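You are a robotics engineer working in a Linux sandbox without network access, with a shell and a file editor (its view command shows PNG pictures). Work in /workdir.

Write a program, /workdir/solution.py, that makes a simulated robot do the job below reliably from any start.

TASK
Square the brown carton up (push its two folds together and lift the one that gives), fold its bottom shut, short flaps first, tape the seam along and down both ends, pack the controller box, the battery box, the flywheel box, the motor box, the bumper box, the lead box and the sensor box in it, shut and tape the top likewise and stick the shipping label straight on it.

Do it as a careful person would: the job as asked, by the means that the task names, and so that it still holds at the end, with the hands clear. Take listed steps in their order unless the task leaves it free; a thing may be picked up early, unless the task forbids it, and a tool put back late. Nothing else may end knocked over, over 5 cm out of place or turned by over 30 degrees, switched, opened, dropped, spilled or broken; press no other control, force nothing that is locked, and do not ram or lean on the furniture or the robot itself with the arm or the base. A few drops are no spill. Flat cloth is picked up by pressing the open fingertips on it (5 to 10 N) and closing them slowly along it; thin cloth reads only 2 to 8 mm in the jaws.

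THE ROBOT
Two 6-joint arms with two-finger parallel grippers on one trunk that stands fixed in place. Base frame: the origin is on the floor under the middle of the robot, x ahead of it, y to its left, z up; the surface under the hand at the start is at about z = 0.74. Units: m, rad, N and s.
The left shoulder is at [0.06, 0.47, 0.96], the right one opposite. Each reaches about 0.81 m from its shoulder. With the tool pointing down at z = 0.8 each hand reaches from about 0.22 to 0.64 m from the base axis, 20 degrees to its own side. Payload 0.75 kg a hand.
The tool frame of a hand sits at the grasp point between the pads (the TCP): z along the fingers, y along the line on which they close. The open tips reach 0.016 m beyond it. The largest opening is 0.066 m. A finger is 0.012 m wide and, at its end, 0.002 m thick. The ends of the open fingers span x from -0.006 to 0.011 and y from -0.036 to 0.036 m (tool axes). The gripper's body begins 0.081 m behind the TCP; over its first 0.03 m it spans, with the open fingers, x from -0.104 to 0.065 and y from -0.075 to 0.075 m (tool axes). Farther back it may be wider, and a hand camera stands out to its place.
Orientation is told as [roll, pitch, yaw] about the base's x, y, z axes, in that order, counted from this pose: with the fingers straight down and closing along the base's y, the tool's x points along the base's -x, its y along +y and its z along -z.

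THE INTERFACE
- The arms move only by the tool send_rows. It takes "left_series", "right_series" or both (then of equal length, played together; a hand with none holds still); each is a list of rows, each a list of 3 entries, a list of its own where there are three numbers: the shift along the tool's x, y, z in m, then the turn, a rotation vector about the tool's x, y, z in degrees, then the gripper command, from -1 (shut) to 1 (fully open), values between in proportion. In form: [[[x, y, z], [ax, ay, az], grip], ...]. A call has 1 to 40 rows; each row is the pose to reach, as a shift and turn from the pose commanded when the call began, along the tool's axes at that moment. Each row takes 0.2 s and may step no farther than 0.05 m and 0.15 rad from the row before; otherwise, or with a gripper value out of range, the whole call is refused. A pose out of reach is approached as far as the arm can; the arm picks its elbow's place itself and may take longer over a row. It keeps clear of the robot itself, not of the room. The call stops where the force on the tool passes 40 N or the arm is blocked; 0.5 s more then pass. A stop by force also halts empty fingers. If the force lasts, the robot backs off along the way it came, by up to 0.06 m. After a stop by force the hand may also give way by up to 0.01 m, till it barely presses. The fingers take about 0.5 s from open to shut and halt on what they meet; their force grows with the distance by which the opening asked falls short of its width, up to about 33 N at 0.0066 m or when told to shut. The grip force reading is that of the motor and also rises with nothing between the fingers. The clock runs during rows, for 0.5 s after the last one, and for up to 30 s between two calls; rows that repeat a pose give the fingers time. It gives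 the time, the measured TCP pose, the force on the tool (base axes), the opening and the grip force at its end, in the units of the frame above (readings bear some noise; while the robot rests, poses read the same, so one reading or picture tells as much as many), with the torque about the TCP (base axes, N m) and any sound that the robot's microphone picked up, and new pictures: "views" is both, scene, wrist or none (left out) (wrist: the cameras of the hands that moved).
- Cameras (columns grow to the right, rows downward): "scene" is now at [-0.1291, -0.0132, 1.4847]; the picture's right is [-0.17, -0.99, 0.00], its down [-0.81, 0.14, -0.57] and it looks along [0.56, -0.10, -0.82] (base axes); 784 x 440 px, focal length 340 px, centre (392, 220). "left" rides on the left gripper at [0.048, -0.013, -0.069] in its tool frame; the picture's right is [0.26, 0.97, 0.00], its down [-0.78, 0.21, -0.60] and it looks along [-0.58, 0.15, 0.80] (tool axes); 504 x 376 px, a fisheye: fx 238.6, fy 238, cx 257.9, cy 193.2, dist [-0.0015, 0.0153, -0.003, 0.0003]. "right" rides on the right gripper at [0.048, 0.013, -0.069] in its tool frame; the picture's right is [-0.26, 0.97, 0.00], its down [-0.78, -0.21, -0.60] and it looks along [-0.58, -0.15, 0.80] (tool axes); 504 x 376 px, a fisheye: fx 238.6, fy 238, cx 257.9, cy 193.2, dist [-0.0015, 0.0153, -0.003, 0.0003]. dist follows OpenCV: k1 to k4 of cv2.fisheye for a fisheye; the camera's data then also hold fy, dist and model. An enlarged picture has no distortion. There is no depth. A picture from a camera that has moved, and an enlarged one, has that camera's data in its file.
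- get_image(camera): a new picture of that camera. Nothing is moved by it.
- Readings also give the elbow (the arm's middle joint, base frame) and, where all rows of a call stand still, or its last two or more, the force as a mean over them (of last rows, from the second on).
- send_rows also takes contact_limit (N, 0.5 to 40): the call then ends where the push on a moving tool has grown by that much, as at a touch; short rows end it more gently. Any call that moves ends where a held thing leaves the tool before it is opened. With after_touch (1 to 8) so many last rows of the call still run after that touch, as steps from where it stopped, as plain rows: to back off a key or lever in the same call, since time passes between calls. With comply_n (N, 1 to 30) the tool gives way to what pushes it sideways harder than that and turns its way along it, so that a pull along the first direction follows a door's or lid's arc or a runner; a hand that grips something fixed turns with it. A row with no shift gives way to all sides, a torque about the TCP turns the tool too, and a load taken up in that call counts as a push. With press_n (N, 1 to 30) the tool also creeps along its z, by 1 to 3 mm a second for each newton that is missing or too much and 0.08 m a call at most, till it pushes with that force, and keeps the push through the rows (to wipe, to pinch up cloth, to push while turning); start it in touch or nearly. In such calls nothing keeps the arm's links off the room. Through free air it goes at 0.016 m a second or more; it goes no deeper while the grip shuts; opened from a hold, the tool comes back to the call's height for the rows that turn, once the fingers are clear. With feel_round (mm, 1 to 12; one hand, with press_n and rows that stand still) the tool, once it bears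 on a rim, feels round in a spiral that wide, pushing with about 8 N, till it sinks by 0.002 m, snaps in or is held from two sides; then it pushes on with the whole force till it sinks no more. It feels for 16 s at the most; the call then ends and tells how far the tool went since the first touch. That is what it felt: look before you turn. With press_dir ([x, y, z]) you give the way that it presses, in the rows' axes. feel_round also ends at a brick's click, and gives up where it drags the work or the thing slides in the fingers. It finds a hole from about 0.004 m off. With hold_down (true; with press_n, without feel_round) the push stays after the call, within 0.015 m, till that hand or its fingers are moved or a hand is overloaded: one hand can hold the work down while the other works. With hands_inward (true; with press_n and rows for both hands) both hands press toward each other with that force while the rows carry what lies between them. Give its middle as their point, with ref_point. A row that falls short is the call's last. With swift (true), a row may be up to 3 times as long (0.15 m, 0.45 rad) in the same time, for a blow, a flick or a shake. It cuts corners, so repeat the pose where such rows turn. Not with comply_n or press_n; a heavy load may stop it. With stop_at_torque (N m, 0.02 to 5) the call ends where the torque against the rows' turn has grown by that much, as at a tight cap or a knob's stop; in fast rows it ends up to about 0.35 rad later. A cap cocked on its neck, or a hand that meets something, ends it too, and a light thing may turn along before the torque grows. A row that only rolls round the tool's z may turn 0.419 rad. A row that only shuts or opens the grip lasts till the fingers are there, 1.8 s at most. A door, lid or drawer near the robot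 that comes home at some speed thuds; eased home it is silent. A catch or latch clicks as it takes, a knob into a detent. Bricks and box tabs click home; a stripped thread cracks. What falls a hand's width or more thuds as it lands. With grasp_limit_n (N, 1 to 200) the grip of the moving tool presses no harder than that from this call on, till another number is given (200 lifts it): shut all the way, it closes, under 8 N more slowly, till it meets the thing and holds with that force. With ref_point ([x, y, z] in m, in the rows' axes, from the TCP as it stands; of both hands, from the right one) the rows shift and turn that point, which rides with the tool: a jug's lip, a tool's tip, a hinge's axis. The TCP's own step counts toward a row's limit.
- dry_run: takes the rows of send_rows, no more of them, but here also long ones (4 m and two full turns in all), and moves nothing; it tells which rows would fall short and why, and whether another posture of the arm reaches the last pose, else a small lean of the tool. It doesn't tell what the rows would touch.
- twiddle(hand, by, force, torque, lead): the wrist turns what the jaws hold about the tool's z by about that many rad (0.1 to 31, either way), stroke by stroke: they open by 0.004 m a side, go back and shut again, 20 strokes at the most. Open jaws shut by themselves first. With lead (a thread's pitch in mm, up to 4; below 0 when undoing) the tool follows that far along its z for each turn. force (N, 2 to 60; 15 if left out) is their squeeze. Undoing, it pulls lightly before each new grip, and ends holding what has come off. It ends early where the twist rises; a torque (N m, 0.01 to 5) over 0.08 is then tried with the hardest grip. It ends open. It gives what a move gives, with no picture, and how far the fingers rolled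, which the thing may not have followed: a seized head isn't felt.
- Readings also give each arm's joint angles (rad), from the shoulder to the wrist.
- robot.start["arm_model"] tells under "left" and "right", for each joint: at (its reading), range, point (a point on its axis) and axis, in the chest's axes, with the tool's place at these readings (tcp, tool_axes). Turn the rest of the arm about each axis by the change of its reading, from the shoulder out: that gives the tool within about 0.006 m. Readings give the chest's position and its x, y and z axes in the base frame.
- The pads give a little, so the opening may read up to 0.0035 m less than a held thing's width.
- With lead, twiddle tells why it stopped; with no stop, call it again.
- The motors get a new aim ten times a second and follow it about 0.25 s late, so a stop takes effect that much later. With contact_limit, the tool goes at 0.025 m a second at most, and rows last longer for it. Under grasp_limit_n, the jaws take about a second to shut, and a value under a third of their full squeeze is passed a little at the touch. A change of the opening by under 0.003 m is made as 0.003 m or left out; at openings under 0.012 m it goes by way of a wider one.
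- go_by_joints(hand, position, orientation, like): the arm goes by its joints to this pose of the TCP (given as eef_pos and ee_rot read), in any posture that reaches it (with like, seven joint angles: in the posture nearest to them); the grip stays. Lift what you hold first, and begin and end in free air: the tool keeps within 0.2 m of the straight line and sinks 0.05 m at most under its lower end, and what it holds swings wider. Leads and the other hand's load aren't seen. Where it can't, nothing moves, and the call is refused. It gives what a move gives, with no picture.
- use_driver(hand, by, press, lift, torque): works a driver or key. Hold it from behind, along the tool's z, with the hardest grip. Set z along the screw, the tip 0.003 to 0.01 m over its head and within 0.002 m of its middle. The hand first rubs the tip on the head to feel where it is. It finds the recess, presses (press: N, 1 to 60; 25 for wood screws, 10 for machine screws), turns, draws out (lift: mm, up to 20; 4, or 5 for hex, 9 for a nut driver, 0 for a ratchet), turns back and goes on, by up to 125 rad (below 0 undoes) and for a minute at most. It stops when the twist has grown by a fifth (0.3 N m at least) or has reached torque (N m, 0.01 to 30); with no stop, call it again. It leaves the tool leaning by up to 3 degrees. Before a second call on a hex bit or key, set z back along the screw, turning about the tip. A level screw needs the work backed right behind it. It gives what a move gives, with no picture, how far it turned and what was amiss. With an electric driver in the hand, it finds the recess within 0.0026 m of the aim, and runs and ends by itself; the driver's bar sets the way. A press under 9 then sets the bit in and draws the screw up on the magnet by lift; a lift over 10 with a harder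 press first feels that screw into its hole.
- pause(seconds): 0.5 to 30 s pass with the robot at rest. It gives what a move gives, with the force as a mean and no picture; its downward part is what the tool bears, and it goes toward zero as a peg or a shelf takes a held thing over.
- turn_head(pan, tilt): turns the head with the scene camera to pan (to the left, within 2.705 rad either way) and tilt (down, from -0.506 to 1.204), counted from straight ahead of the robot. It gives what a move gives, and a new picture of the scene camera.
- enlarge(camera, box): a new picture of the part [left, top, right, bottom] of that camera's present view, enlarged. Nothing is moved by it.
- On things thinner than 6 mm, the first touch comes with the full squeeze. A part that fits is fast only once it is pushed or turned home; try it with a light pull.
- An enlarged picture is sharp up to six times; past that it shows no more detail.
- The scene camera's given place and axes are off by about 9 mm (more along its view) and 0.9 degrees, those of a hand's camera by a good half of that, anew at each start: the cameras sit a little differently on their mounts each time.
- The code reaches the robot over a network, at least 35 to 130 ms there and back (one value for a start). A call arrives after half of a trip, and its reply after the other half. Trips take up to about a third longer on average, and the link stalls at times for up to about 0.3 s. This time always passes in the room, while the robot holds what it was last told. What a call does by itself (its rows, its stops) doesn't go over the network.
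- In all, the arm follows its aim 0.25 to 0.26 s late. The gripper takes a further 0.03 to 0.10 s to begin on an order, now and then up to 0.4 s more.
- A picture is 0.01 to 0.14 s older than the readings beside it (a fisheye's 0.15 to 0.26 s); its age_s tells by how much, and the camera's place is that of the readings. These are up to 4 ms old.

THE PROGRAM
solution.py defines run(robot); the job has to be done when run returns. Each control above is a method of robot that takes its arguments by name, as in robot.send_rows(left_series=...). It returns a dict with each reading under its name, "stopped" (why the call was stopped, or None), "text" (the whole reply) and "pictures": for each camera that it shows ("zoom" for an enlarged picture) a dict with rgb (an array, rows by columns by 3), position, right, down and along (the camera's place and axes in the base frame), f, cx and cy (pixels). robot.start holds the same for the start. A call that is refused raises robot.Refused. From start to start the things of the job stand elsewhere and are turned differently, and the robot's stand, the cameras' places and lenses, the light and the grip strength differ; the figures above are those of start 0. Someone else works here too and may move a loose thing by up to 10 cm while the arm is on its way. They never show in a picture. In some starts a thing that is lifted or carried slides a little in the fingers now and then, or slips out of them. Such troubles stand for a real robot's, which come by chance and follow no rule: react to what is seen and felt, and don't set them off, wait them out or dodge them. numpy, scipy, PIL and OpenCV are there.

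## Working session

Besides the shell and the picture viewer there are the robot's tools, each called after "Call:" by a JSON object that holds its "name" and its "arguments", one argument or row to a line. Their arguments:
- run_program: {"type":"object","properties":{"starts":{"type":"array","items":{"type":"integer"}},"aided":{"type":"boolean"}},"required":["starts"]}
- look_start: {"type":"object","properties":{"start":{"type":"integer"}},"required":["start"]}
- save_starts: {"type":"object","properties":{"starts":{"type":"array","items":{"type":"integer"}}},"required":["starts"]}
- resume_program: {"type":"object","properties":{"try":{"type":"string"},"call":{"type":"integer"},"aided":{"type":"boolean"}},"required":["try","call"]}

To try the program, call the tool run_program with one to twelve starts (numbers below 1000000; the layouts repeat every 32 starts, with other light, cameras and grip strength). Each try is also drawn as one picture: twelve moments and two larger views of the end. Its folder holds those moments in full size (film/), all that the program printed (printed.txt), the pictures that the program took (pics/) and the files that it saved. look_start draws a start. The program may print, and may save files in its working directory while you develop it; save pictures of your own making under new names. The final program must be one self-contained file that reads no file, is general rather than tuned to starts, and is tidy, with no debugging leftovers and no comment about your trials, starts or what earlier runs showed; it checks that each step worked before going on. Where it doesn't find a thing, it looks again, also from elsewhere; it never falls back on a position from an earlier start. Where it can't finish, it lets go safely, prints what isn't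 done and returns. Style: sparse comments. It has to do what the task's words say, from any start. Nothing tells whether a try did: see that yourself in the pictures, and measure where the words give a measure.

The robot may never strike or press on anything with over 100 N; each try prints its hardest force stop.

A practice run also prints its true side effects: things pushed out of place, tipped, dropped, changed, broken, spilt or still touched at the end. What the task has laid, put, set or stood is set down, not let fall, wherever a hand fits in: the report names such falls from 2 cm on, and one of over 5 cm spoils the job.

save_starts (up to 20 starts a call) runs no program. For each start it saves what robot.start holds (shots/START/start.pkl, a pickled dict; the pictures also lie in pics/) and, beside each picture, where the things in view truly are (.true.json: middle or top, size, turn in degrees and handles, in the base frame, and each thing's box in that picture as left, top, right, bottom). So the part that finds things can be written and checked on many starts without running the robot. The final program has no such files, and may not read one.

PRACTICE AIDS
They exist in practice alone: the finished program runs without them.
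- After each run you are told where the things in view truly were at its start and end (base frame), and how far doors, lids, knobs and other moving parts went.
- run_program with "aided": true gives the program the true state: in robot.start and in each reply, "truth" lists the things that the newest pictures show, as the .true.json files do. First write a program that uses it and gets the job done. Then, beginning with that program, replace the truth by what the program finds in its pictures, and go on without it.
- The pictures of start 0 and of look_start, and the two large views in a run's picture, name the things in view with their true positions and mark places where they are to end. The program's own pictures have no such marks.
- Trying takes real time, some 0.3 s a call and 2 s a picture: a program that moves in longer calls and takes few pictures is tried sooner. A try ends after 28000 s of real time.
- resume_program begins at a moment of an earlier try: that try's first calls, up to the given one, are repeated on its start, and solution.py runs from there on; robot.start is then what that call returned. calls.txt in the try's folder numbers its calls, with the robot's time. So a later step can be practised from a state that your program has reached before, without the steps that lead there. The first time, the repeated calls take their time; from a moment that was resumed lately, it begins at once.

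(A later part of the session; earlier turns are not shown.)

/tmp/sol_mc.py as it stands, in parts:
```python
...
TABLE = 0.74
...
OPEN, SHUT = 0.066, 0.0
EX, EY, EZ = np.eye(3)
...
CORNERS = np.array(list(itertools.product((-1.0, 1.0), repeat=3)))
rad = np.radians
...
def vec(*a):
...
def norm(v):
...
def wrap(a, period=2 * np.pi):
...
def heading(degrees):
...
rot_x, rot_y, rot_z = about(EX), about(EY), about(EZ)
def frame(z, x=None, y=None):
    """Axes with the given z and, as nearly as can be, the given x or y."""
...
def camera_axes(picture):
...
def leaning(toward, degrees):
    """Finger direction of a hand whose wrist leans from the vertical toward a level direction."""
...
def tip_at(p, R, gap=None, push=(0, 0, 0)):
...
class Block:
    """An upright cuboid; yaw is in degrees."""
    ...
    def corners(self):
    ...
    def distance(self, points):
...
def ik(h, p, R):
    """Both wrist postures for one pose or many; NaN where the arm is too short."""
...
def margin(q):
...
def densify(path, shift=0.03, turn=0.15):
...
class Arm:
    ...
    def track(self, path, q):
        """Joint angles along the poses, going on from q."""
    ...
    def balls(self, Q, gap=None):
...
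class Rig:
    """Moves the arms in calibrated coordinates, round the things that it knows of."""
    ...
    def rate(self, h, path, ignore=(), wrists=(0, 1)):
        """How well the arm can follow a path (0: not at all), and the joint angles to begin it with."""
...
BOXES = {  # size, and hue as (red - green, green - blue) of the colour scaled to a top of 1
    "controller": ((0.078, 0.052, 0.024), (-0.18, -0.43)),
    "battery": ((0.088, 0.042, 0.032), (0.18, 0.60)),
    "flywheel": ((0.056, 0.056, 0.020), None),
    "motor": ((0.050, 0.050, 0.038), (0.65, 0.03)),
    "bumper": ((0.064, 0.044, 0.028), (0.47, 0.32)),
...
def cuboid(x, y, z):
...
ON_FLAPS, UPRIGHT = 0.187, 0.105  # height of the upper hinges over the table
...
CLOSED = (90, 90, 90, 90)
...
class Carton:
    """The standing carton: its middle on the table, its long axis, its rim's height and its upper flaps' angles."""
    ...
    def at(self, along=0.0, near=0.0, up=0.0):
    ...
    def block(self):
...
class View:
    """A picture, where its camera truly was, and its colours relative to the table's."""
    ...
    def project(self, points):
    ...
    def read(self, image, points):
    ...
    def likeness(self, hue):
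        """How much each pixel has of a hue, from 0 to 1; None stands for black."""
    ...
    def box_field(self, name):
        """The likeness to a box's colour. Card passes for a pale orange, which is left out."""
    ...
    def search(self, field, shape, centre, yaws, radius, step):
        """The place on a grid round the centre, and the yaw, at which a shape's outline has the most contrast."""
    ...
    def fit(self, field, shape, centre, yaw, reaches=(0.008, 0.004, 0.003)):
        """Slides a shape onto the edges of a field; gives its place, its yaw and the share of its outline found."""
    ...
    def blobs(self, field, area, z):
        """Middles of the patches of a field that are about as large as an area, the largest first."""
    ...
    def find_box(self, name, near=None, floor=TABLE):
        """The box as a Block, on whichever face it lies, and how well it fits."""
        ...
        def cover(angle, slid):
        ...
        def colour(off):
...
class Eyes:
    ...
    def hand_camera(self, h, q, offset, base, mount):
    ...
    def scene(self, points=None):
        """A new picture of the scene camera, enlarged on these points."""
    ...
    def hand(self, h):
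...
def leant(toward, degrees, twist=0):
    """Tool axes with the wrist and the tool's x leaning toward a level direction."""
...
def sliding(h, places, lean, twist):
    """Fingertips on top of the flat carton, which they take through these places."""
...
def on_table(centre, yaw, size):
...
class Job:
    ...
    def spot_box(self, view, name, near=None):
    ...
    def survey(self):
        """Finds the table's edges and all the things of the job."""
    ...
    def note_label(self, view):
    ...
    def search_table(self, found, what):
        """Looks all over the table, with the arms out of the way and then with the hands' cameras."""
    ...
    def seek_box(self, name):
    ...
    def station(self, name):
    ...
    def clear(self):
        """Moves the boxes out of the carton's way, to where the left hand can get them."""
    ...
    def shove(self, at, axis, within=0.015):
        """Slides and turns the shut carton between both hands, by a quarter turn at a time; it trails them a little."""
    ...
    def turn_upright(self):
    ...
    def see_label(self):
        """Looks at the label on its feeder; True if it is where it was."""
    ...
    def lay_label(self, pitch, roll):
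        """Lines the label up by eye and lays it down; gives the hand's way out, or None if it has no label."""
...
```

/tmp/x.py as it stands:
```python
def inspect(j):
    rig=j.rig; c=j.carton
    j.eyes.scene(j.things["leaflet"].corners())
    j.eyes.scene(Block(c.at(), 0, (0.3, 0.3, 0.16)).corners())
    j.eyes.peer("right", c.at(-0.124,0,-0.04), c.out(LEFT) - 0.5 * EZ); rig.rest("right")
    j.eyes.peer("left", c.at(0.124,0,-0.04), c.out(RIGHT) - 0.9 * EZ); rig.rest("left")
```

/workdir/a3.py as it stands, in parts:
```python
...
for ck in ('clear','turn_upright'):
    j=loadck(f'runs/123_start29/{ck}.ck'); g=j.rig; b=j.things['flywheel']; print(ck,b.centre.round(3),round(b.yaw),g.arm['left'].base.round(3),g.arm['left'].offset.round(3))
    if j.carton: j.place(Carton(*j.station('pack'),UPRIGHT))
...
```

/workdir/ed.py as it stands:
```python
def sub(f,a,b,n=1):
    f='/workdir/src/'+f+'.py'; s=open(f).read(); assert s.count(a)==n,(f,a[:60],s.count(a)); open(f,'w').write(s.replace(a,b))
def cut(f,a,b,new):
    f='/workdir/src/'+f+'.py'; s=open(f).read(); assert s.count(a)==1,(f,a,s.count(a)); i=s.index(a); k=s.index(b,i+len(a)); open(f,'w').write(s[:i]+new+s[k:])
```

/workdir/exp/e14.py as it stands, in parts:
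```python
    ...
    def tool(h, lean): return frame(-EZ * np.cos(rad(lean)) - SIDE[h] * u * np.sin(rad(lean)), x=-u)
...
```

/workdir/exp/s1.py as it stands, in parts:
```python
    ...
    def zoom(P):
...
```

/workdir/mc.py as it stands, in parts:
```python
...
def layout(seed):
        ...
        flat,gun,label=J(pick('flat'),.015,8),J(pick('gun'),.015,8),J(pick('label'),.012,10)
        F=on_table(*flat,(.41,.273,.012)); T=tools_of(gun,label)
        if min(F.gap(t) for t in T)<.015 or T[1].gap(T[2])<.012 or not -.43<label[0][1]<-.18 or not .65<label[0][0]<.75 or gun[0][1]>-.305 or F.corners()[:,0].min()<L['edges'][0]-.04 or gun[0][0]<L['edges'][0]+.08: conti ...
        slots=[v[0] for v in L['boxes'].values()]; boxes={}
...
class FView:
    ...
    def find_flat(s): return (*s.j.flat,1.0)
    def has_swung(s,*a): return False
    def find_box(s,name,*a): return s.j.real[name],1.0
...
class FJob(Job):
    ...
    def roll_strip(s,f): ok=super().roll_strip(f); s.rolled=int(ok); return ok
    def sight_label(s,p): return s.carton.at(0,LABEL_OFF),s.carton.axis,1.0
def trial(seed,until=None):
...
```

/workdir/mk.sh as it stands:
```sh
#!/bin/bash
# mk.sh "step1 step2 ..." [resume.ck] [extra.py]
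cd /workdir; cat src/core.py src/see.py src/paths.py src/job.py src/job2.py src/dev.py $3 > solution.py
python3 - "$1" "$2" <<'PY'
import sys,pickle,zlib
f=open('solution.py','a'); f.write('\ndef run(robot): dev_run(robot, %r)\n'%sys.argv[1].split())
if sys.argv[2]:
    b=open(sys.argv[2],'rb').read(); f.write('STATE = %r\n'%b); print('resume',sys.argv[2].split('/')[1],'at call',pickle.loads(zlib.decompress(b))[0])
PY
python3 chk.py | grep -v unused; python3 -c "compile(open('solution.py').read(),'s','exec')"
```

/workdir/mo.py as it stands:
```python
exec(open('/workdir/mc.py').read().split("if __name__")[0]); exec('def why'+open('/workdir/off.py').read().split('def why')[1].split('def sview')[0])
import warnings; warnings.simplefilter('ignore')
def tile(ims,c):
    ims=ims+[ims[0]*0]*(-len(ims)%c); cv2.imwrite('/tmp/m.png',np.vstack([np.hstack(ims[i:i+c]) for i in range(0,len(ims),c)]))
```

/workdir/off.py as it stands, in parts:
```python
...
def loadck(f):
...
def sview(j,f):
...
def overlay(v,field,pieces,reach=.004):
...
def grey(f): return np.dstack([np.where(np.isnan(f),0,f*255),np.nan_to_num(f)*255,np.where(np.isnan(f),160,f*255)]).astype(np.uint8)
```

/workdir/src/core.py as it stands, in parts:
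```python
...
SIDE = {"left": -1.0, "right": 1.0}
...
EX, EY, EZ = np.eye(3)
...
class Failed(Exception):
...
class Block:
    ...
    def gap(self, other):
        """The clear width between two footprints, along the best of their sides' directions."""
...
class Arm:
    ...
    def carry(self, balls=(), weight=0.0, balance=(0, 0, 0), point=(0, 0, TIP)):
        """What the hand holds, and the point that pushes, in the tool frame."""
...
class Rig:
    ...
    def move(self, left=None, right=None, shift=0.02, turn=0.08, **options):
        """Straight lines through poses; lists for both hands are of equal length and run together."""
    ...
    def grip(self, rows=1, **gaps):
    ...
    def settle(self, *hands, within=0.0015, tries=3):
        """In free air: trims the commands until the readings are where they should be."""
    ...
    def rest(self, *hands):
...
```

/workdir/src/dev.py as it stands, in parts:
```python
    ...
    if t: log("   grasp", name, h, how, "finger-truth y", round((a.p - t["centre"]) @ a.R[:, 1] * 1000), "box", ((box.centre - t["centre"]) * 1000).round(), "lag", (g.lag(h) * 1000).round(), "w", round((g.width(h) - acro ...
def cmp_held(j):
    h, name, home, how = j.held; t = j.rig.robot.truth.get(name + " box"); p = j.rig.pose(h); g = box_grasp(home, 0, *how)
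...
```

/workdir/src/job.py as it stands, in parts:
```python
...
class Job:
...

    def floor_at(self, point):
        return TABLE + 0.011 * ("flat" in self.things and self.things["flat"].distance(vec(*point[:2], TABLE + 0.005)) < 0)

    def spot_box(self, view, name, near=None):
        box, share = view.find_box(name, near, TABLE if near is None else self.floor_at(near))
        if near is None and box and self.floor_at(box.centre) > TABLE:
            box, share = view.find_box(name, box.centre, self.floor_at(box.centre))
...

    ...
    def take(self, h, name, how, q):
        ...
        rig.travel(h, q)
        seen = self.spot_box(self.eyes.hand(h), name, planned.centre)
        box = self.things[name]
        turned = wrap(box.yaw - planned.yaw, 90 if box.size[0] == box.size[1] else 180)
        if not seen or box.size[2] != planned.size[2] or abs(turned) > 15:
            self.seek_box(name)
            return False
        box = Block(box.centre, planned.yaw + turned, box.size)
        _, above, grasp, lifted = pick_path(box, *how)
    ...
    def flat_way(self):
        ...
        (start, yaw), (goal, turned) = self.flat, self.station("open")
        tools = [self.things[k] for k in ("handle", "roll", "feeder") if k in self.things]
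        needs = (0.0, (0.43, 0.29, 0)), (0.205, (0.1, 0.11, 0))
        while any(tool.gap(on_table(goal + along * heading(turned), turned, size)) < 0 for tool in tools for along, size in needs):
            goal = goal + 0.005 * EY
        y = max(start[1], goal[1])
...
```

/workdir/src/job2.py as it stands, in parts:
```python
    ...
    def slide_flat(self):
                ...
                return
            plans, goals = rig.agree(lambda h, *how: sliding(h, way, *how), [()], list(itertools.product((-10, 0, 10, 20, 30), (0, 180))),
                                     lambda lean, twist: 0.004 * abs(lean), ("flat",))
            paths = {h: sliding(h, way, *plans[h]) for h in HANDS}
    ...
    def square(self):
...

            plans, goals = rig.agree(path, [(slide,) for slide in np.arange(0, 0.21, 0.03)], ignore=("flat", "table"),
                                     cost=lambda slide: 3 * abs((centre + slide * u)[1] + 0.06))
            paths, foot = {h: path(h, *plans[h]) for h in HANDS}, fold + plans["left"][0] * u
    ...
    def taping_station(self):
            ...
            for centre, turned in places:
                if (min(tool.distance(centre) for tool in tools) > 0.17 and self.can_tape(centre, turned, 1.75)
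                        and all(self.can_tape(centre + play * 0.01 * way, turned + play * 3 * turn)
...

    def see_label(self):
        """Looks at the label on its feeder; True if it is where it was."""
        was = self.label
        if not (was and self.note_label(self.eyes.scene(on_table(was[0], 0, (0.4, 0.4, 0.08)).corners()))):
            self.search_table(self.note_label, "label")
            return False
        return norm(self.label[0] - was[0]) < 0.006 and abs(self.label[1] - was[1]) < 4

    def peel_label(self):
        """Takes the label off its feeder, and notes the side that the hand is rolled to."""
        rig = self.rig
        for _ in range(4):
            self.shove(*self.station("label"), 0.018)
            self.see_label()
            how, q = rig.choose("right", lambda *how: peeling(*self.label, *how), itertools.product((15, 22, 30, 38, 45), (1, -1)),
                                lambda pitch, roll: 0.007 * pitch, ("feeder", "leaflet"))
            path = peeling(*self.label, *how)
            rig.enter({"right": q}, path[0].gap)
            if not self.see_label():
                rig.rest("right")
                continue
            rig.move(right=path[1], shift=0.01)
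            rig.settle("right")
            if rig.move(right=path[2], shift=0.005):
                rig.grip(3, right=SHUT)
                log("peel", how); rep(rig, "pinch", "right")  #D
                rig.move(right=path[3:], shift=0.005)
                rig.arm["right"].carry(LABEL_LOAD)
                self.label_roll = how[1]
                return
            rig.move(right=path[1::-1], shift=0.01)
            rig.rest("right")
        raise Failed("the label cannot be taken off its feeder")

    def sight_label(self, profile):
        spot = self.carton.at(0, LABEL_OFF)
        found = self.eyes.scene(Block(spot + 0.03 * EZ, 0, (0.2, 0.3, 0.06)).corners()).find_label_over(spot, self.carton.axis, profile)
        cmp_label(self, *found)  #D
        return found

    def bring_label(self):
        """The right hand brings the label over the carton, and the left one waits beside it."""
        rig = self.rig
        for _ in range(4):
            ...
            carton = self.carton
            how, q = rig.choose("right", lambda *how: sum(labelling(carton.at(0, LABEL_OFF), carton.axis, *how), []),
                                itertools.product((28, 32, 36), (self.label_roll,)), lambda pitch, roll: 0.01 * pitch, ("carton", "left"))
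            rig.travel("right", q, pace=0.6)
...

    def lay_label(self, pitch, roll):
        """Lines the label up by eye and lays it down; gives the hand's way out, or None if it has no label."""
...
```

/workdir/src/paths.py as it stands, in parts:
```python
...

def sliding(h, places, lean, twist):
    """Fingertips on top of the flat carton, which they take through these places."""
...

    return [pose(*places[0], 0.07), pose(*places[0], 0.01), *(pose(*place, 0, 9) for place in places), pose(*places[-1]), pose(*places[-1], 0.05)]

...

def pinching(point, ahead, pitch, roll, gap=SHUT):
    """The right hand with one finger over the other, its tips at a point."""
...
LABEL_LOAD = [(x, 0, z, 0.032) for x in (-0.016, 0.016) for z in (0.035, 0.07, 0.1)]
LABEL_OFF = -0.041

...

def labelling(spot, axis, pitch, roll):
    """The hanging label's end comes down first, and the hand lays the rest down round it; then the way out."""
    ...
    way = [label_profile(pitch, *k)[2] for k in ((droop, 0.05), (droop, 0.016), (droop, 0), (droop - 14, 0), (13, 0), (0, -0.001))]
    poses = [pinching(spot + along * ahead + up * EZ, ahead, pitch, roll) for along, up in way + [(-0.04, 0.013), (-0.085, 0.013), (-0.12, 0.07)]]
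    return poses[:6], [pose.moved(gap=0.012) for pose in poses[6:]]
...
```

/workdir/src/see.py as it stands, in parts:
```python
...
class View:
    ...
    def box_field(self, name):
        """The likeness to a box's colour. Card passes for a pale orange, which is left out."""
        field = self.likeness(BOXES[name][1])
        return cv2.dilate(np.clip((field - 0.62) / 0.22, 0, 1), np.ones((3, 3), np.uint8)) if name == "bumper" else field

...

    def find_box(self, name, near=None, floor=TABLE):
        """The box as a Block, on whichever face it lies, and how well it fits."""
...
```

```bash
cd /workdir && grep -n "flywheel\|^CK\|^survey" runs/123_start29/log.txt | cut -c1-170 | head -16; cat > a4.py <<'E'
exec(open('off.py').read())
j=loadck('runs/123_start29/clear.ck'); ims=[]
fs=sorted(glob.glob('runs/123_start29/pics/*zoom.png'),key=lambda f:int(f.split('/')[-1].split('_')[0]))
truth=on_table(vec(.604,.138,0),10,BOXES['flywheel'][0])
for f in fs:
    v=sview(j,f)
    if abs(v.picture['f']-sview(j,'runs/123_start29/pics/082_zoom.png').picture['f'])>1 or v.project(truth.centre)[0]<0 or v.project(truth.centre)[0]>780: continue
    b,s=v.find_box('flywheel'); print(f[-12:],b and (b.centre.round(3),b.size),round(s,2))
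    if len(ims)<6:
        c=np.int32(v.project(truth.centre)); F=v.box_field('flywheel'); cut=lambda im:cv2.resize(np.pad(im,((60,60),(60,60),(0,0)))[c[1]+20:c[1]+100,c[0]+20:c[0]+100],(250,250),interpolation=cv2.INTER_CUBIC)
        ims+=[cut(overlay(v,F,[truth.corners()])),cut(grey(F))]
cv2.imwrite('/tmp/m.png',np.hstack(ims)[...,::-1])
E
python3 a4.py
```

```text
2:CK calibrate #57 t=151
3:   see flywheel far [ 122. -329.    0.] yaw -22 share 0.48
4:   see flywheel far [  80. -385.    0.] yaw -29 share 0.31
6:   see flywheel far [-22.   1.  18.] yaw -6 share 0.70
7:survey con[-5.  4.]2 bat[-7.  2.]1 fly[-22.   1.]-6 mot[-6.  1.]3 bum[-4.  6.]0 lea[0. 4.]-2 sen[-7.  3.]-1 gun[6. 8.]1 label[1. 8.]1 [0.25 0.6 ]
8:CK survey #63 t=151
21:   see flywheel far [ 122. -329.    0.] yaw -22 share 0.49
22:   see flywheel far [  80. -385.    0.] yaw -29 share 0.31
24:survey con[-5.  4.]2 bat[-7.  2.]1 fly[-22.   1.]-6 mot[-6.  1.]3 bum[-4.  6.]0 lea[-8.  1.]3 sen[-7.  3.]0 gun[6. 8.]1 label[1. 7.]1 [0.25 0.6 ]
25:CK clear #119 t=248
56:CK square #194 t=458
64:CK stand_up #210 t=503
125:CK tape_bottom1 #326 t=748
139:CK turn_round1 #356 t=827
168:CK tape_bottom2 #415 t=950
169:   see flywheel far [ 137. -315.   18.] yaw -25 share 0.65Traceback (most recent call last):
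  File "/workdir/a4.py", line 12, in <module>
    cv2.imwrite('/tmp/m.png',np.hstack(ims)[...,::-1])
                             ~~~~~~~~~^^^^^
    return _nx.concatenate(arrs, 1, dtype=dtype, casting=casting)
           ~~~~~~~~~~~~~~~^^^^^^^^^^^^^^^^^^^^^^^^^^^^^^^^^^^^^^^
ValueError: need at least one array to concatenate
```

View /tmp/m.png

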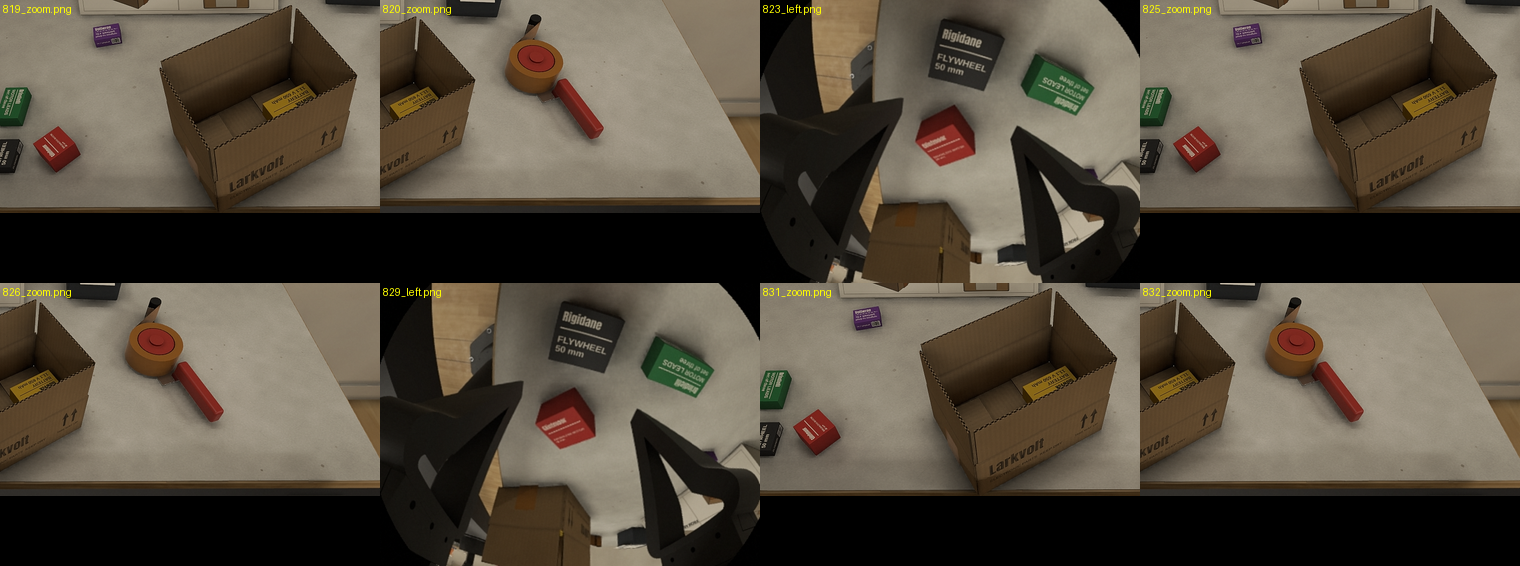

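```bash
cd /workdir && cat > a4.py <<'E'
exec(open('off.py').read())
j=loadck('runs/123_start29/clear.ck'); ims=[]
truth=on_table(vec(.598,.14,0),10,BOXES['flywheel'][0])
for n in (81,83):
    v=sview(j,f'runs/123_start29/pics/0{n}_zoom.png')
    b,s=v.find_box('flywheel'); F=v.box_field('flywheel'); print(n,v.picture['f'],b and (b.centre.round(3),b.size),round(s,2),v.project(truth.centre),[p.round(3) for p in v.blobs(F,.056**2,TABLE+.015)])
    b,s=v.find_box('flywheel',truth.centre); print(b and (b.centre.round(3),b.size),round(s,2))
    c=np.int32(v.project(truth.centre)); cut=lambda im:cv2.resize(np.pad(im,((60,60),(60,60),(0,0)))[c[1]+25:c[1]+95,c[0]+25:c[0]+95],(280,280),interpolation=cv2.INTER_CUBIC)
    ims+=[cut(overlay(v,F,[truth.corners()])),cut(grey(F))]
cv2.imwrite('/tmp/m.png',np.hstack(ims)[...,::-1])
E
python3 a4.py
```

```text
81 799.6 (array([ 0.724, -0.192,  0.75 ]), array([0.056, 0.056, 0.02 ])) 0.48 [477.545 119.803] [array([0.447, 0.645, 0.755]), array([ 0.718, -0.208,  0.755]), array([0.592, 0.142, 0.755]), array([ 0.243, -0.08 ,  0.755])]
None 0.0
83 941.8 (array([0.58 , 0.138, 0.768]), array([0.056, 0.02 , 0.056])) 0.7 [616.101 113.647] [array([0.466, 0.647, 0.755]), array([0.593, 0.142, 0.755])]
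None 0.0
```

View /tmp/m.png

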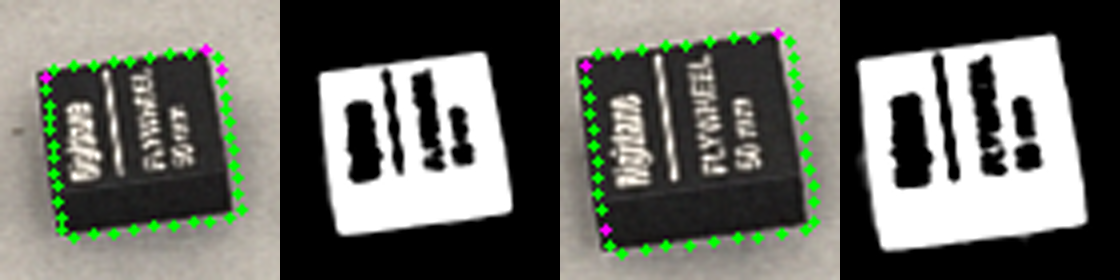

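```bash
cd /workdir && cat > a5.py <<'E'
exec(open('off.py').read())
ims=[];rows=[]
for d in '117_start0 119_start42 119_start44 119_start41 123_start26'.split():
    j=loadck(f'runs/{d}/turn_upright.ck'); b=j.things['flywheel']
    fs=sorted(glob.glob(f'runs/{d}/pics/*left.png'),key=lambda f:int(f.split('/')[-1].split('_')[0]))
    c=[(norm(load(f)['position'][:2]-b.centre[:2])+abs(load(f)['position'][2]-.9),f) for f in fs[8:]]; f=min(c)[1]
    v=View(load(f),white=j.eyes.white['left']); F=v.box_field('flywheel'); bx,s=v.find_box('flywheel',b.centre); print(f,round(s,2),bx and bx.size)
    rows.append(np.vstack([cv2.resize(overlay(v,F,[bx.corners()]) if bx else v.picture['rgb'],(300,224)),cv2.resize(grey(F),(300,224))]))
cv2.imwrite('/tmp/m.png',np.hstack(rows)[...,::-1])
E
python3 a5.py
```

```text
runs/117_start0/pics/614_left.png 0.52 [0.056 0.056 0.02 ]
runs/119_start42/pics/618_left.png 0.56 [0.056 0.056 0.02 ]
runs/119_start44/pics/660_left.png 0.0 None
runs/119_start41/pics/578_left.png 0.29 [0.056 0.02  0.056]
runs/123_start26/pics/665_left.png 0.7 [0.056 0.056 0.02 ]
```

View /tmp/m.png

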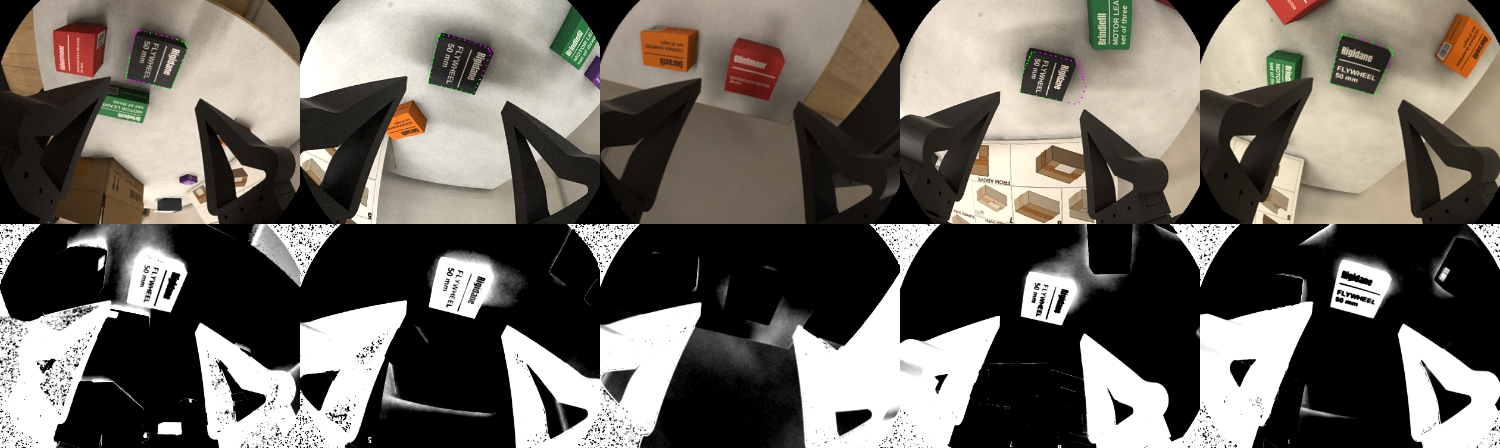

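```bash
cd /workdir && python3 - <<'E'
from ed import *
sub('see','''        """The likeness to a box's colour. Card passes for a pale orange, which is left out."""
        field = self.likeness(BOXES[name][1])
''','''        """The likeness to a box's colour. Card passes for a pale orange and shadow for a pale black; both are left out."""
        field = self.likeness(BOXES[name][1])
        if name == "flywheel":
            return field * np.clip((DK[0] - self.light) / DK[1], 0, 1)
''')
cut('see','    def find_box(self, name','    def has_swung','''    def find_box(self, name, near=None, floor=TABLE, cover=()):
        """The box as a Block, on whichever face it lies, and how well it fits. It must be in full view, not behind the cover."""
        size, field, best = BOXES[name][0], self.box_field(name), (None, 0.0)
        spots = self.blobs(field, size[0] * size[1], floor + 0.015) if near is None else [near]
        spots = [spot for spot in spots if all(block.distance(np.linspace(spot, self.position, 100)).min() > 0 for block in cover)]
        for order in ((0, 1, 2), (0, 2, 1), (1, 2, 0)):
            x, y, z = (size[k] for k in order)
            shape = [CORNERS * (x, y, z) / 2]
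            for spot in spots[:6]:
                spot = vec(*spot[:2], floor + z / 2)
                centre, yaw, share = self.fit(field, shape, *self.search(field, shape, spot, range(0, 180, 12), 0.024, 0.004))
                inside = self.read(field, centre + cuboid(*[np.linspace(-0.45, 0.45, 6)] * 3) * (x, y, z) @ rot_z(rad(yaw)).T).mean()
                if inside > 0.4 and share > best[1] + 0.1 * (best[0] is not None and best[0].size[2] != z):
                    best = Block(centre, yaw, (x, y, z)), share
            if best[1] > 0.8:
                break
        return best

''')
E
cat > a6.py <<'E'
import os; os.environ['OMP_NUM_THREADS']='1'
exec(open('off.py').read())
import multiprocessing as mp
num=lambda f:int(f.split('/')[-1].split('_')[0])
def hview(j,f):
    p=load(f); a=j.rig.arm['left']; place,axes=a.eye; R=camera_axes(p)@axes.T
    Q=ik('left',(p['position']-R@place)[None],R[None])[:,0]; q=Q[np.nanargmax(margin(Q))]
    return View(p,*j.eyes.hand_camera('left',q,a.offset,a.base,a.mount),j.eyes.white['left'])
def one(d):
    global DK; V=[]
    try:
        j=loadck(d+'/survey.ck'); T=j.rig.robot.truth
        fs=sorted(glob.glob(d+'/pics/*.png'),key=num); i=[k for k,f in enumerate(fs) if 'scene' in f and k>10][0]
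        V.append(('far',sview(j,fs[i+3]),None,T['flywheel box']['centre']))
        j=loadck(d+'/turn_upright.ck'); b=j.things['flywheel']
        for f in [f for f in fs if 'left' in f and num(f)>j.rig.robot.n]:
            p=load(f)
            if norm(p['position']-b.centre)<.22:
                v=hview(j,f)
                if norm(v.project(b.centre)-(270,110))<60: V.append(('near',v,b.centre,b.centre)); break
    except Exception as e: pass
    out=[]
    for tag,v,near,c in V:
        row=[]
        for DK in ((9,1),(.56,.2),(.48,.18),(.42,.16)):
            b,s=v.find_box('flywheel',near); row.append(s if b and norm(b.centre-c)<.02 and b.size[2]<.03 else -s)
        out.append((tag,d[5:],row,np.nanpercentile(v.read(v.light,c+cuboid(*[np.linspace(-.02,.02,7)]*2,(.01,))),35)))
    return out
R=sum(mp.Pool(2).map(one,glob.glob('runs/11[2-9]_*')+glob.glob('runs/123_*')),[])
for tag in('far','near'):
    S=np.array([r[2] for r in R if r[0]==tag]); L=[r[3] for r in R if r[0]==tag]; print(tag,len(S),'light',np.round(np.nanpercentile(L,(0,50,100)),2),'\n',np.percentile(S,(0,5,15,50),axis=0).round(2))
print([(r[0],r[1],np.round(r[2],2)) for r in R if r[2][2]<.6])
E
time python3 a6.py 2>&1 | tail -30
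```

```text
far 27 light [0.24 0.28 0.39] 
 [[0.78 0.69 0.56 0.56]
 [0.85 0.72 0.66 0.56]
 [0.89 0.76 0.69 0.6 ]
 [0.93 0.89 0.8  0.73]]
near 22 light [0.21 0.26 0.39] 
 [[0.5  0.59 0.68 0.  ]
 [0.51 0.77 0.76 0.7 ]
 [0.62 0.81 0.8  0.79]
 [0.78 0.91 0.93 0.89]]
[('far', '123_start31', array([0.84, 0.69, 0.56, 0.56]))]
real	0m23.871s
user	0m37.934s
sys	0m0.422s
```

```bash
cd /workdir && python3 - <<'E'
from ed import *
sub('see','''        if name == "flywheel":
            return field * np.clip((DK[0] - self.light) / DK[1], 0, 1)''','''        if name == "flywheel" and self.picture.get("model") == "fisheye":
            return field * np.clip((0.56 - self.light) / 0.2, 0, 1)''')
sub('see','''        """The box as a Block, on whichever face it lies, and how well it fits. It must be in full view, not behind the cover."""''',
'''        """The box as a Block, on whichever face it lies, and how well it fits. With no place to go by, it must be in full view."""''')
sub('see','''        spots = self.blobs(field, size[0] * size[1], floor + 0.015) if near is None else [near]
        spots = [spot for spot in spots if all(block.distance(np.linspace(spot, self.position, 100)).min() > 0 for block in cover)]
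''','''        spots = [near] if near is not None else [
            spot for spot in self.blobs(field, size[0] * size[1], floor + 0.015)
            if all(block.distance(np.linspace(spot, self.position, 100)).min() > 0 for block in cover)]
''')
sub('see','''@ rot_z(rad(yaw)).T).mean()
                if inside > 0.4 and share''','''@ rot_z(rad(yaw)).T)
                filled = (inside if near is None else np.nan_to_num(inside)).mean() > 0.4
                if filled and share''')
sub('job','''        box, share = view.find_box(name, near, TABLE if near is None else self.floor_at(near))
''','''        cover = self.tools() + [self.things[k] for k in ("carton",) if k in self.things]
        box, share = view.find_box(name, near, TABLE if near is None else self.floor_at(near), cover)
''')
sub('job','''    def floor_at(self, point):''','''    def tools(self):
        return [self.things[k] for k in ("handle", "roll", "feeder") if k in self.things]

    def floor_at(self, point):''')
sub('job','''        tools = [self.things[k] for k in ("handle", "roll", "feeder") if k in self.things]
        needs''','''        needs''')
sub('job','''< 0 for tool in tools for along''','''< 0 for tool in self.tools() for along''')
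sub('job2','''        tools = [self.things[k] for k in ("handle", "roll", "feeder") if k in self.things]
''','')
sub('job2','''for tool in tools) > 0.17''','''for tool in self.tools()) > 0.17''')
sub('job','''        seen = self.spot_box(self.eyes.hand(h), name, planned.centre)
        box = self.things[name]
        turned = wrap(box.yaw - planned.yaw, 90 if box.size[0] == box.size[1] else 180)
        if not seen or box.size[2] != planned.size[2] or abs(turned) > 15:
            self.seek_box(name)
            return False
''','''        if not self.spot_box(self.eyes.hand(h), name, planned.centre):
            self.seek_box(name)
            return False
        box = self.things[name]
        turned = wrap(box.yaw - planned.yaw, 90 if box.size[0] == box.size[1] else 180)
        if box.size[2] != planned.size[2] or abs(turned) > 15:
            return False
''')
E
cat > a7.py <<'E'
exec(open('a6.py').read().split('def one')[0])
def one(d):
    try:
        j=loadck(d+'/survey.ck'); T=j.rig.robot.truth
        fs=sorted(glob.glob(d+'/pics/*.png'),key=num); i=[k for k,f in enumerate(fs) if 'scene' in f and k>10][0]
    except Exception as e: return []
    out=[]; V=[sview(j,fs[i+k]) for k in (3,4)]
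    for k in BOXES:
        t=T.get(k+' box')
        if not t: continue
        c=vec(*t['centre']); row=[]
        for v in V:
            b,s=v.find_box(k,None,TABLE,j.tools()); ok=b and norm(b.centre-c)<.02 and b.size[2]==BOXES[k][0][2]; row.append(round(s if ok else -s,2))
        b=Block(c,t['yaw'],t['size']); ins=V[0].read(V[0].box_field(k),c+cuboid(*[np.linspace(-.45,.45,6)]*3)*BOXES[k][0]@rot_z(rad(t['yaw'])).T).mean()
        out.append((k,d[5:],row,round(ins,2),c[:2]))
    return out
R=sum(mp.Pool(2).map(one,glob.glob('runs/11[2-9]_*')+glob.glob('runs/123_*')),[])
for k in BOXES:
    r=[x for x in R if x[0]==k]; print(k,len(r),np.percentile([max(x[2]) for x in r],(0,10,50)).round(2),'false',min(min(x[2]) for x in r),'inside',np.nanpercentile([x[3] for x in r],(0,10,50)).round(2))
print([x for x in R if max(x[2])<.6])
E
time python3 a7.py 2>&1 | tail -30
```

```text
controller 27 [0.67 0.76 0.86] false -0.0 inside [0.69 0.73 0.81]
battery 27 [0.77 0.84 0.92] false -0.0 inside [0.68 0.84 0.9 ]
flywheel 27 [0.78 0.88 0.93] false -0.3 inside [0.6  0.66 0.73]
motor 27 [0.7  0.8  0.89] false -0.0 inside [0.73 0.76 0.86]
bumper 27 [0.82 0.86 0.96] false -0.0 inside [0.82 0.85 0.94]
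lead 27 [0.7  0.74 0.83] false -0.0 inside [0.63 0.68 0.77]
sensor 27 [0.73 0.79 0.88] false -0.0 inside [0.65 0.68 0.79]
[]
real	0m20.988s
user	0m36.181s
sys	0m0.504s
```

```bash
cd /workdir && sed -n 249,255p src/paths.py; grep -n "label_roll\|LABEL_LOAD" src/*.py | cut -c1-120; python3 - <<'E'
from ed import *
cut('paths','def pinching(','LABEL_OFF','''def pinching(point, ahead, pitch, roll, skew, gap=SHUT):
    """The right hand with one finger over the other, its tips at a point, skewed in the plane of its pads."""
    return tip_at(point, frame(leaning(-ahead, 90 - pitch), y=roll * EZ) @ rot_y(rad(roll * skew)), gap)


def peeling(centre, yaw, *how):
    """To the label's free end, and up with it so that it peels off its backing."""
    ahead = heading(yaw + 90)
    return [pinching(centre + (0.075 + up) * EZ + (on - 0.045) * ahead, ahead, *how, gap) for on, up, gap in (
        (-0.05, 0.04, 0.03), (-0.03, 0.008, 0.03), (0, 0.005, 0.03), (0.008, 0.035, SHUT), (0.018, 0.075, SHUT), (0, 0.13, SHUT))]


def label_load(roll, skew):
    return [(*point, 0.032) for point in cuboid((-0.016, 0.016), (0,), (0.035, 0.07, 0.1)) @ rot_y(rad(roll * skew))]


''')
sub('paths','def labelling(spot, axis, pitch, roll):','def labelling(spot, axis, pitch, *grip):')
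sub('paths','''    poses = [pinching(spot + along * ahead + up * EZ, ahead, pitch, roll) for''','''    poses = [pinching(spot + along * ahead + up * EZ, ahead, pitch, *grip) for''')
E
cat > a8.py <<'E'
exec(open('mo.py').read())
for x in (.37,.41):
  for skew in (-30,-20,-10,0,10,20,30):
    j=FJob(layout(0)); c=Carton(vec(x,-.025,TABLE),119,UPRIGHT,CLOSED); j.things['carton']=c.block(); g=j.rig; row=[]
    for roll in (1,-1):
        r=[g.rate('right',sum(labelling(c.at(0,LABEL_OFF),c.axis,p,roll,skew),[]),('carton','left')) for p in (28,32,36)]
        lay=labelling(c.at(0,LABEL_OFF),c.axis,32,roll,skew)[0][-1]; q=max(r,key=lambda k:k[0])[1]
        if q is not None:
            Q=g.arm['right'].track(densify(labelling(c.at(0,LABEL_OFF),c.axis,32,roll,skew)[0]),q); g.arm['right'].want=Q[-1]; g.arm['right'].gap=0
            ql=g.rate('left',[dabbing(c,.045),dabbing(c,-.006)],('carton','right'))[1]; ql=g.arm['left'].track([dabbing(c,-.006)],ql)
            C,rr=g.arm['right'].balls(Q[-1:]); C2,r2=g.arm['left'].balls(ql,.034)
            row.append((np.round([k[0] for k in r],1),'hands',round(1000*(norm(C[0][:,None]-C2[0])-rr[:,None]-r2).min()),'carton',round(1000*(c.block().distance(C[0])-rr)[8:].min())))
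    print(x,skew,*row)
E
python3 a8.py
```

```text
    poses = [pinching(spot + along * ahead + up * EZ, ahead, pitch, roll) for along, up in way + [(-0.04, 0.013), (-0.085, 0.013), (-0.12, 0.07)]]
    return poses[:6], [pose.moved(gap=0.012) for pose in poses[6:]]


def dabbing(carton, along, up=0.0, gap=0.034):
    """The left hand's fingertips on the label, one to either side of its middle line."""
    return tip_at(carton.at(along, LABEL_OFF, 0.008 + up), leant(carton.out(-10), 45), gap)
src/dev.py:121:    for k, v in dict(gun_out=False, holding=False, gun_rest=None, label_roll=None, held=None, levels=[FLO
src/job.py:70:        self.droop, self.held, self.label_roll = 0.0, None, None
src/job2.py:804:                rig.arm["right"].carry(LABEL_LOAD)
src/job2.py:805:                self.label_roll = how[1]
src/job2.py:824:                                itertools.product((28, 32, 36), (self.label_roll,)), lambda pitch, roll:
src/job2.py:860:            if self.label_roll is None:
src/job2.py:862:            away, self.label_roll = self.lay_label(*self.bring_label()), None
src/paths.py:234:LABEL_LOAD = [(x, 0, z, 0.032) for x in (-0.016, 0.016) for z in (0.035, 0.07, 0.1)]
0.37 -30 (array([1.9, 1.9, 1.9]), 'hands', 29, 'carton', -3) (array([1.9, 1.9, 1.9]), 'hands', 29, 'carton', -3)
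0.37 -20 (array([1.9, 1.9, 1.9]), 'hands', 30, 'carton', 5) (array([1.9, 1.9, 1.9]), 'hands', 29, 'carton', 5)
0.37 -10 (array([1.9, 1.9, 1.9]), 'hands', 30, 'carton', 10) (array([1.9, 1.9, 1.9]), 'hands', 29, 'carton', 10)
0.37 0 (array([1.9, 1.9, 1.9]), 'hands', 30, 'carton', 11) (array([1.9, 1.9, 1.9]), 'hands', 28, 'carton', 11)
0.37 10 (array([1.8, 1.8, 1.8]), 'hands', 29, 'carton', 10) (array([1.7, 1.7, 1.7]), 'hands', 27, 'carton', 10)
0.37 20
0.37 30
0.41 -30 (array([1.9, 1.9, 1.9]), 'hands', 29, 'carton', -3) (array([1.9, 1.9, 1.9]), 'hands', 29, 'carton', -3)
0.41 -20 (array([1.9, 1.9, 1.9]), 'hands', 30, 'carton', 5) (array([1.9, 1.9, 1.9]), 'hands', 29, 'carton', 5)
0.41 -10 (array([1.9, 1.9, 1.9]), 'hands', 30, 'carton', 10) (array([1.9, 1.9, 1.9]), 'hands', 29, 'carton', 10)
0.41 0 (array([1.8, 1.8, 1.8]), 'hands', 30, 'carton', 11) (array([1.8, 1.8, 1.8]), 'hands', 28, 'carton', 11)
0.41 10
0.41 20
0.41 30
```

```bash
cd /workdir && python3 - <<'E'
from ed import *
cut('job2','    def see_label(self):','    def sight_label','''    def see_label(self):
        """Looks at the label on its feeder, with the right hand's camera if that hand hides it; True if it is about where it was."""
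        was = self.label
        if not (was and (self.note_label(self.eyes.scene(on_table(was[0], 0, (0.4, 0.4, 0.08)).corners()))
                         or self.note_label(self.eyes.hand("right")))):
            self.search_table(self.note_label, "label")
            return False
        cmp_feeder(self.rig, was, self.label)  #D
        return norm(self.label[0] - was[0]) < 0.015 and abs(self.label[1] - was[1]) < 6

    def peel_label(self):
        """Takes the label off its feeder. A hand that has to take it askew needs the carton turned to suit."""
        rig, (at, axis), turn = self.rig, self.station("label"), 0
        ways = list(itertools.product((15, 22, 30, 38, 45), (1, -1), (0, -12, 12, -24, 24)))
        for _ in range(5):
            self.shove(at, axis - turn, 0.018)
            self.see_label()
            how, q = rig.choose("right", lambda *how: peeling(*self.label, *how), ways,
                                lambda pitch, roll, skew: 0.007 * pitch + 0.012 * abs(skew), ("feeder", "leaflet"))
            if how[2] > turn:
                turn = how[2]
                continue
            rig.enter({"right": q}, peeling(*self.label, *how)[0].gap)
            if self.see_label():
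                path = peeling(*self.label, *how)
                rig.move(right=path[1], shift=0.01)
                rig.settle("right")
                if rig.move(right=path[2], shift=0.005):
                    rig.grip(3, right=SHUT)
                    log("peel", how); rep(rig, "pinch", "right")  #D
                    rig.move(right=path[3:], shift=0.005)
                    self.label_grip = how[1:]
                    rig.arm["right"].carry(label_load(*self.label_grip))
                    return
                rig.move(right=path[1::-1], shift=0.01)
            rig.rest("right")
        raise Failed("the label cannot be taken off its feeder")

''')
sub('job2','''            how, q = rig.choose("right", lambda *how: sum(labelling(carton.at(0, LABEL_OFF), carton.axis, *how), []),
                                itertools.product((28, 32, 36), (self.label_roll,)), lambda pitch, roll: 0.01 * pitch, ("carton", "left"))''',
'''            how, q = rig.choose("right", lambda *how: sum(labelling(carton.at(0, LABEL_OFF), carton.axis, *how), []),
                                [(pitch + abs(skew) / 6, roll, skew) for pitch in (28, 32, 36)], lambda pitch, *_: 0.01 * pitch, ("carton", "left"))''')
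sub('job2','''the left one waits beside it."""
        rig = self.rig''','''the left one waits beside it."""
        rig, (roll, skew) = self.rig, self.label_grip''')
sub('job2','def lay_label(self, pitch, roll):','def lay_label(self, pitch, *grip):')
sub('job2','labelling(spot, axis, pitch, roll)','labelling(spot, axis, pitch, *grip)')
sub('job2','self.label_roll','self.label_grip',2)
sub('job','self.label_roll','self.label_grip')
sub('dev','label_roll','label_grip')
sub('dev','def cmp_held(j):','''def cmp_feeder(g, was, now):
    t = g.robot.truth.get("shipping label")
    log("   label moved", ((now[0] - was[0]) * 1000).round()[:2], round(now[1] - was[1], 1), "err", t and ((now[0] - t["centre"]) * 1000).round()[:2])
def cmp_held(j):''')
# flat
cut('paths','def sliding(','    return [pose(*places[0], 0.07)','''def sliding(h, places, along, near, lean, twist):
    """Fingertips on top of the flat carton, to either side of a point near its middle; they take it through these places."""
    def pose(centre, yaw, up=0.0, force=0.0):
        outward, middle = SIDE[h] * heading(yaw), centre + along * heading(yaw) + near * heading(yaw - 90)
        return tip_at(middle + 0.12 * outward + (0.014 + up) * EZ, leant(outward, lean, twist), 0.04, -force * EZ)

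''')
sub('job2','''            plans, goals = rig.agree(lambda h, *how: sliding(h, way, *how), [()], list(itertools.product((-10, 0, 10, 20, 30), (0, 180))),
                                     lambda lean, twist: 0.004 * abs(lean), ("flat",))''','''            plans, goals = rig.agree(lambda h, *how: sliding(h, way, *how), [(0, 0), (0, 0.05), (-0.05, 0.05), (0.05, 0.05)],
                                     list(itertools.product((-10, 0, 10, 20, 30), (0, 180))),
                                     lambda along, near, lean, twist: 3 * (abs(along) + near) + 0.004 * abs(lean), ("flat",))''')
sub('job2','''            plans, goals = rig.agree(path, [(slide,) for slide in np.arange(0, 0.21, 0.03)], ignore=("flat", "table"),
                                     cost=lambda slide: 3 * abs((centre + slide * u)[1] + 0.06))''','''            slides = [(slide,) for slide in np.arange(0, 0.27, 0.015)
                      if not slide or all(tool.gap(on_table(centre + slide * u, yaw, (0.248, 0.273, 0))) > 0.012 for tool in self.tools())]
            plans, goals = rig.agree(path, slides, cost=lambda slide: 3 * abs((centre + slide * u)[1] + 0.06), ignore=("flat", "table"))''')
sub('job','''            goal = goal + 0.005 * EY''','''            goal = goal + vec(-0.001, 0.005, 0)''')
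E
grep -n "^SIDE" src/core.py; python3 mc.py '[28,60,73,77,81,94,96,102,83,31,63,66]'
```

```text
14:SIDE = {"left": -1.0, "right": 1.0}
28 ok t10 flyl batl lear leal conl conl batl 
60 ok t10 flyl batl lear leal conl conl batl 
73 ok t8 batl senl 
77 ok t7 leal leal 
81 ok t10 buml senl leal leal motl 
94 ok t10 motl batr batl rake-con conl conl batl 
96 ok t11 flyl bumr buml lear leal batl batl 
102 ok t8 flyl leal leal 
83 ok t12 senl buml rake-con rake-con rake-con conr conl motl 
31 ok t8 conl motl leal 
63 ok t7 conl motl leal 
66 ok t8 motl flyl senl leal 
```

```bash
cd /workdir && sed -i 's/^    F=on_table(\*flat/    F=on_table(*flat/; s/or gun\[0\]\[1\]>-.305/or gun[0][1]>-.28/' mc.py && (nohup nice python3 mc.py 'range(0,500)' > /tmp/mc2.txt 2>&1 &) ; ./mk.sh "$(cat ALL)" runs/123_start28/tape_top2.ck; ./mk.sh "$(cat ALL)" runs/123_start30/tape_top2.ck
```

```text
resume 123_start28 at call 1010
undefined self top
resume 123_start30 at call 1034
undefined self top
```

Call:
{"name": "resume_program", "arguments": {
  "try": "123_start30",
  "call": 1034,
  "aided": true
}}

```text
start 30: the program ran to its end; ended at 2173 s after 100 calls; force stops 0; side effects: none; picture: runs/125_start30/film.png
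truly, at the start (base frame, m): brown carton middle [0.378, -0.008, 0.742], turned -75.0 degrees; controller box middle [0.397, 0.246, 0.752], turned 104.0 degrees; brown carton inside top [0.335, -0.019, 0.828], turned -75.0 degrees; battery box middle [0.302, 0.368, 0.756], turned -69.0 degrees; flywheel box middle [0.518, 0.182, 0.75], turned 3.0 degrees; motor box middle [0.63, 0.084, 0.759], turned -172.0 degrees; bumper box middle [0.625, 0.194, 0.754], turned -87.0 degrees; lead box middle [0.596, -0.044, 0.753], turned 35.0 degrees; sensor box middle [0.517, 0.337, 0.751], turned 160.0 degrees; shipping label middle [0.67, -0.338, 0.815], turned -108.0 degrees; brown carton left top flap middle [0.456, 0.05, 0.749], turned to 0.0 degrees (shut 90.0, open 0.0); brown carton left wall middle [0.369, 0.026, 0.749], turned to 2.0 degrees (shut 90.0, open 0.0); brown carton front top flap middle [0.469, 0.017, 0.742], turned to 0.0 degrees (shut 90.0, open 0.0); brown carton left bottom flap middle [0.282, 0.003, 0.749], turned to 0.0 degrees (shut 90.0, open 0.0); brown carton front bottom flap middle [0.288, -0.032, 0.742], turned to 0.0 degrees (shut 90.0, open 0.0); brown carton back bottom flap middle [0.332, -0.196, 0.752], turned to 0.0 degrees (shut 90.0, open 0.0)
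truly, at the end (base frame, m): brown carton middle [0.45, 0.001, 0.792], turned -63.0 degrees; controller box middle [0.337, 0.03, 0.759], turned -63.0 degrees; brown carton inside top [0.373, -0.038, 0.748], turned -63.0 degrees; battery box middle [0.338, 0.027, 0.787], turned 116.0 degrees; flywheel box middle [0.372, -0.042, 0.755], turned 116.0 degrees; motor box middle [0.371, -0.035, 0.784], turned -154.0 degrees; bumper box middle [0.409, -0.108, 0.761], turned 117.0 degrees; lead box middle [0.41, -0.109, 0.788], turned -63.0 degrees; sensor box middle [0.374, -0.038, 0.814], turned -154.0 degrees; shipping label middle [0.409, -0.015, 0.845], turned 26.0 degrees; red tape gun middle [0.412, -0.366, 0.769], turned 7.0 degrees
truly, parts that move: brown carton left top flap turns from 90 (shut) to 0 (open) degrees: 0 at the start, -0.5 to 104 on the way, 89.9 at the end; brown carton left wall turns from 90 (shut) to 0 (open) degrees: 2 at the start, 2 to 135 on the way, 92 at the end; brown carton front top flap turns from 90 (shut) to 0 (open) degrees: 0 at the start, -0.9 to 90.3 on the way, 90.2 at the end; brown carton left bottom flap turns from 90 (shut) to 0 (open) degrees: 0 at the start, -0.3 to 153.1 on the way, 89.7 at the end; brown carton front bottom flap turns from 90 (shut) to 0 (open) degrees: 0 at the start, -1.3 to 90.4 on the way, 90 at the end; brown carton back bottom flap turns from 90 (shut) to 0 (open) degrees: 0 at the start, -1.5 to 90.4 on the way, 90 at the end; brown carton back wall turns from 90 (shut) to 0 (open) degrees: 178 at the start, 45 to 178 on the way, 88 at the end; brown carton back top flap turns from 90 (shut) to 0 (open) degrees: 0 at the start, -1.3 to 90.3 on the way, 89.9 at the end
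```

```bash
cd /workdir && grep -h "label\|peel\|FAIL" runs/125_start30/log.txt | cut -c1-150; cat > x2.py <<'E'
_choose = Rig.choose
def choose(self, h, build, options, cost=None, ignore=()):
    if ignore == ("feeder", "leaflet"): options = [o for o in options if o[2] == SKEW and o[0] >= PITCH]
    return _choose(self, h, build, options, cost, ignore)
Rig.choose = choose
E
(cat x2.py; echo "SKEW=24; PITCH=30") > /tmp/x.py; ./mk.sh "$(cat ALL)" runs/123_start30/tape_top2.ck /tmp/x.py
```

```text
   label moved [-0. -0.] -0.1 err [5. 6.]
   label moved [-0.  0.] -0.3 err [5. 6.]
peel (38, -1, 0)
   label [ 8. -0.] -0.3 share 0.47 true [20. -2.] -1.0 tilt 41 [0.852, 0.922]
   label [-0.  3.] -0.1 share 0.45 true [11. -1.] -1.0 tilt 41 [0.848, 0.919]
CK stick_label #1106 t=2140
   label [ 1. -3.] -0.9 share 0.99 true [ 4. -2.] -1.0 tilt 0 [0.845, 0.845]
CK press_label #1133 t=2172
resume 123_start30 at call 1034
undefined self top
```

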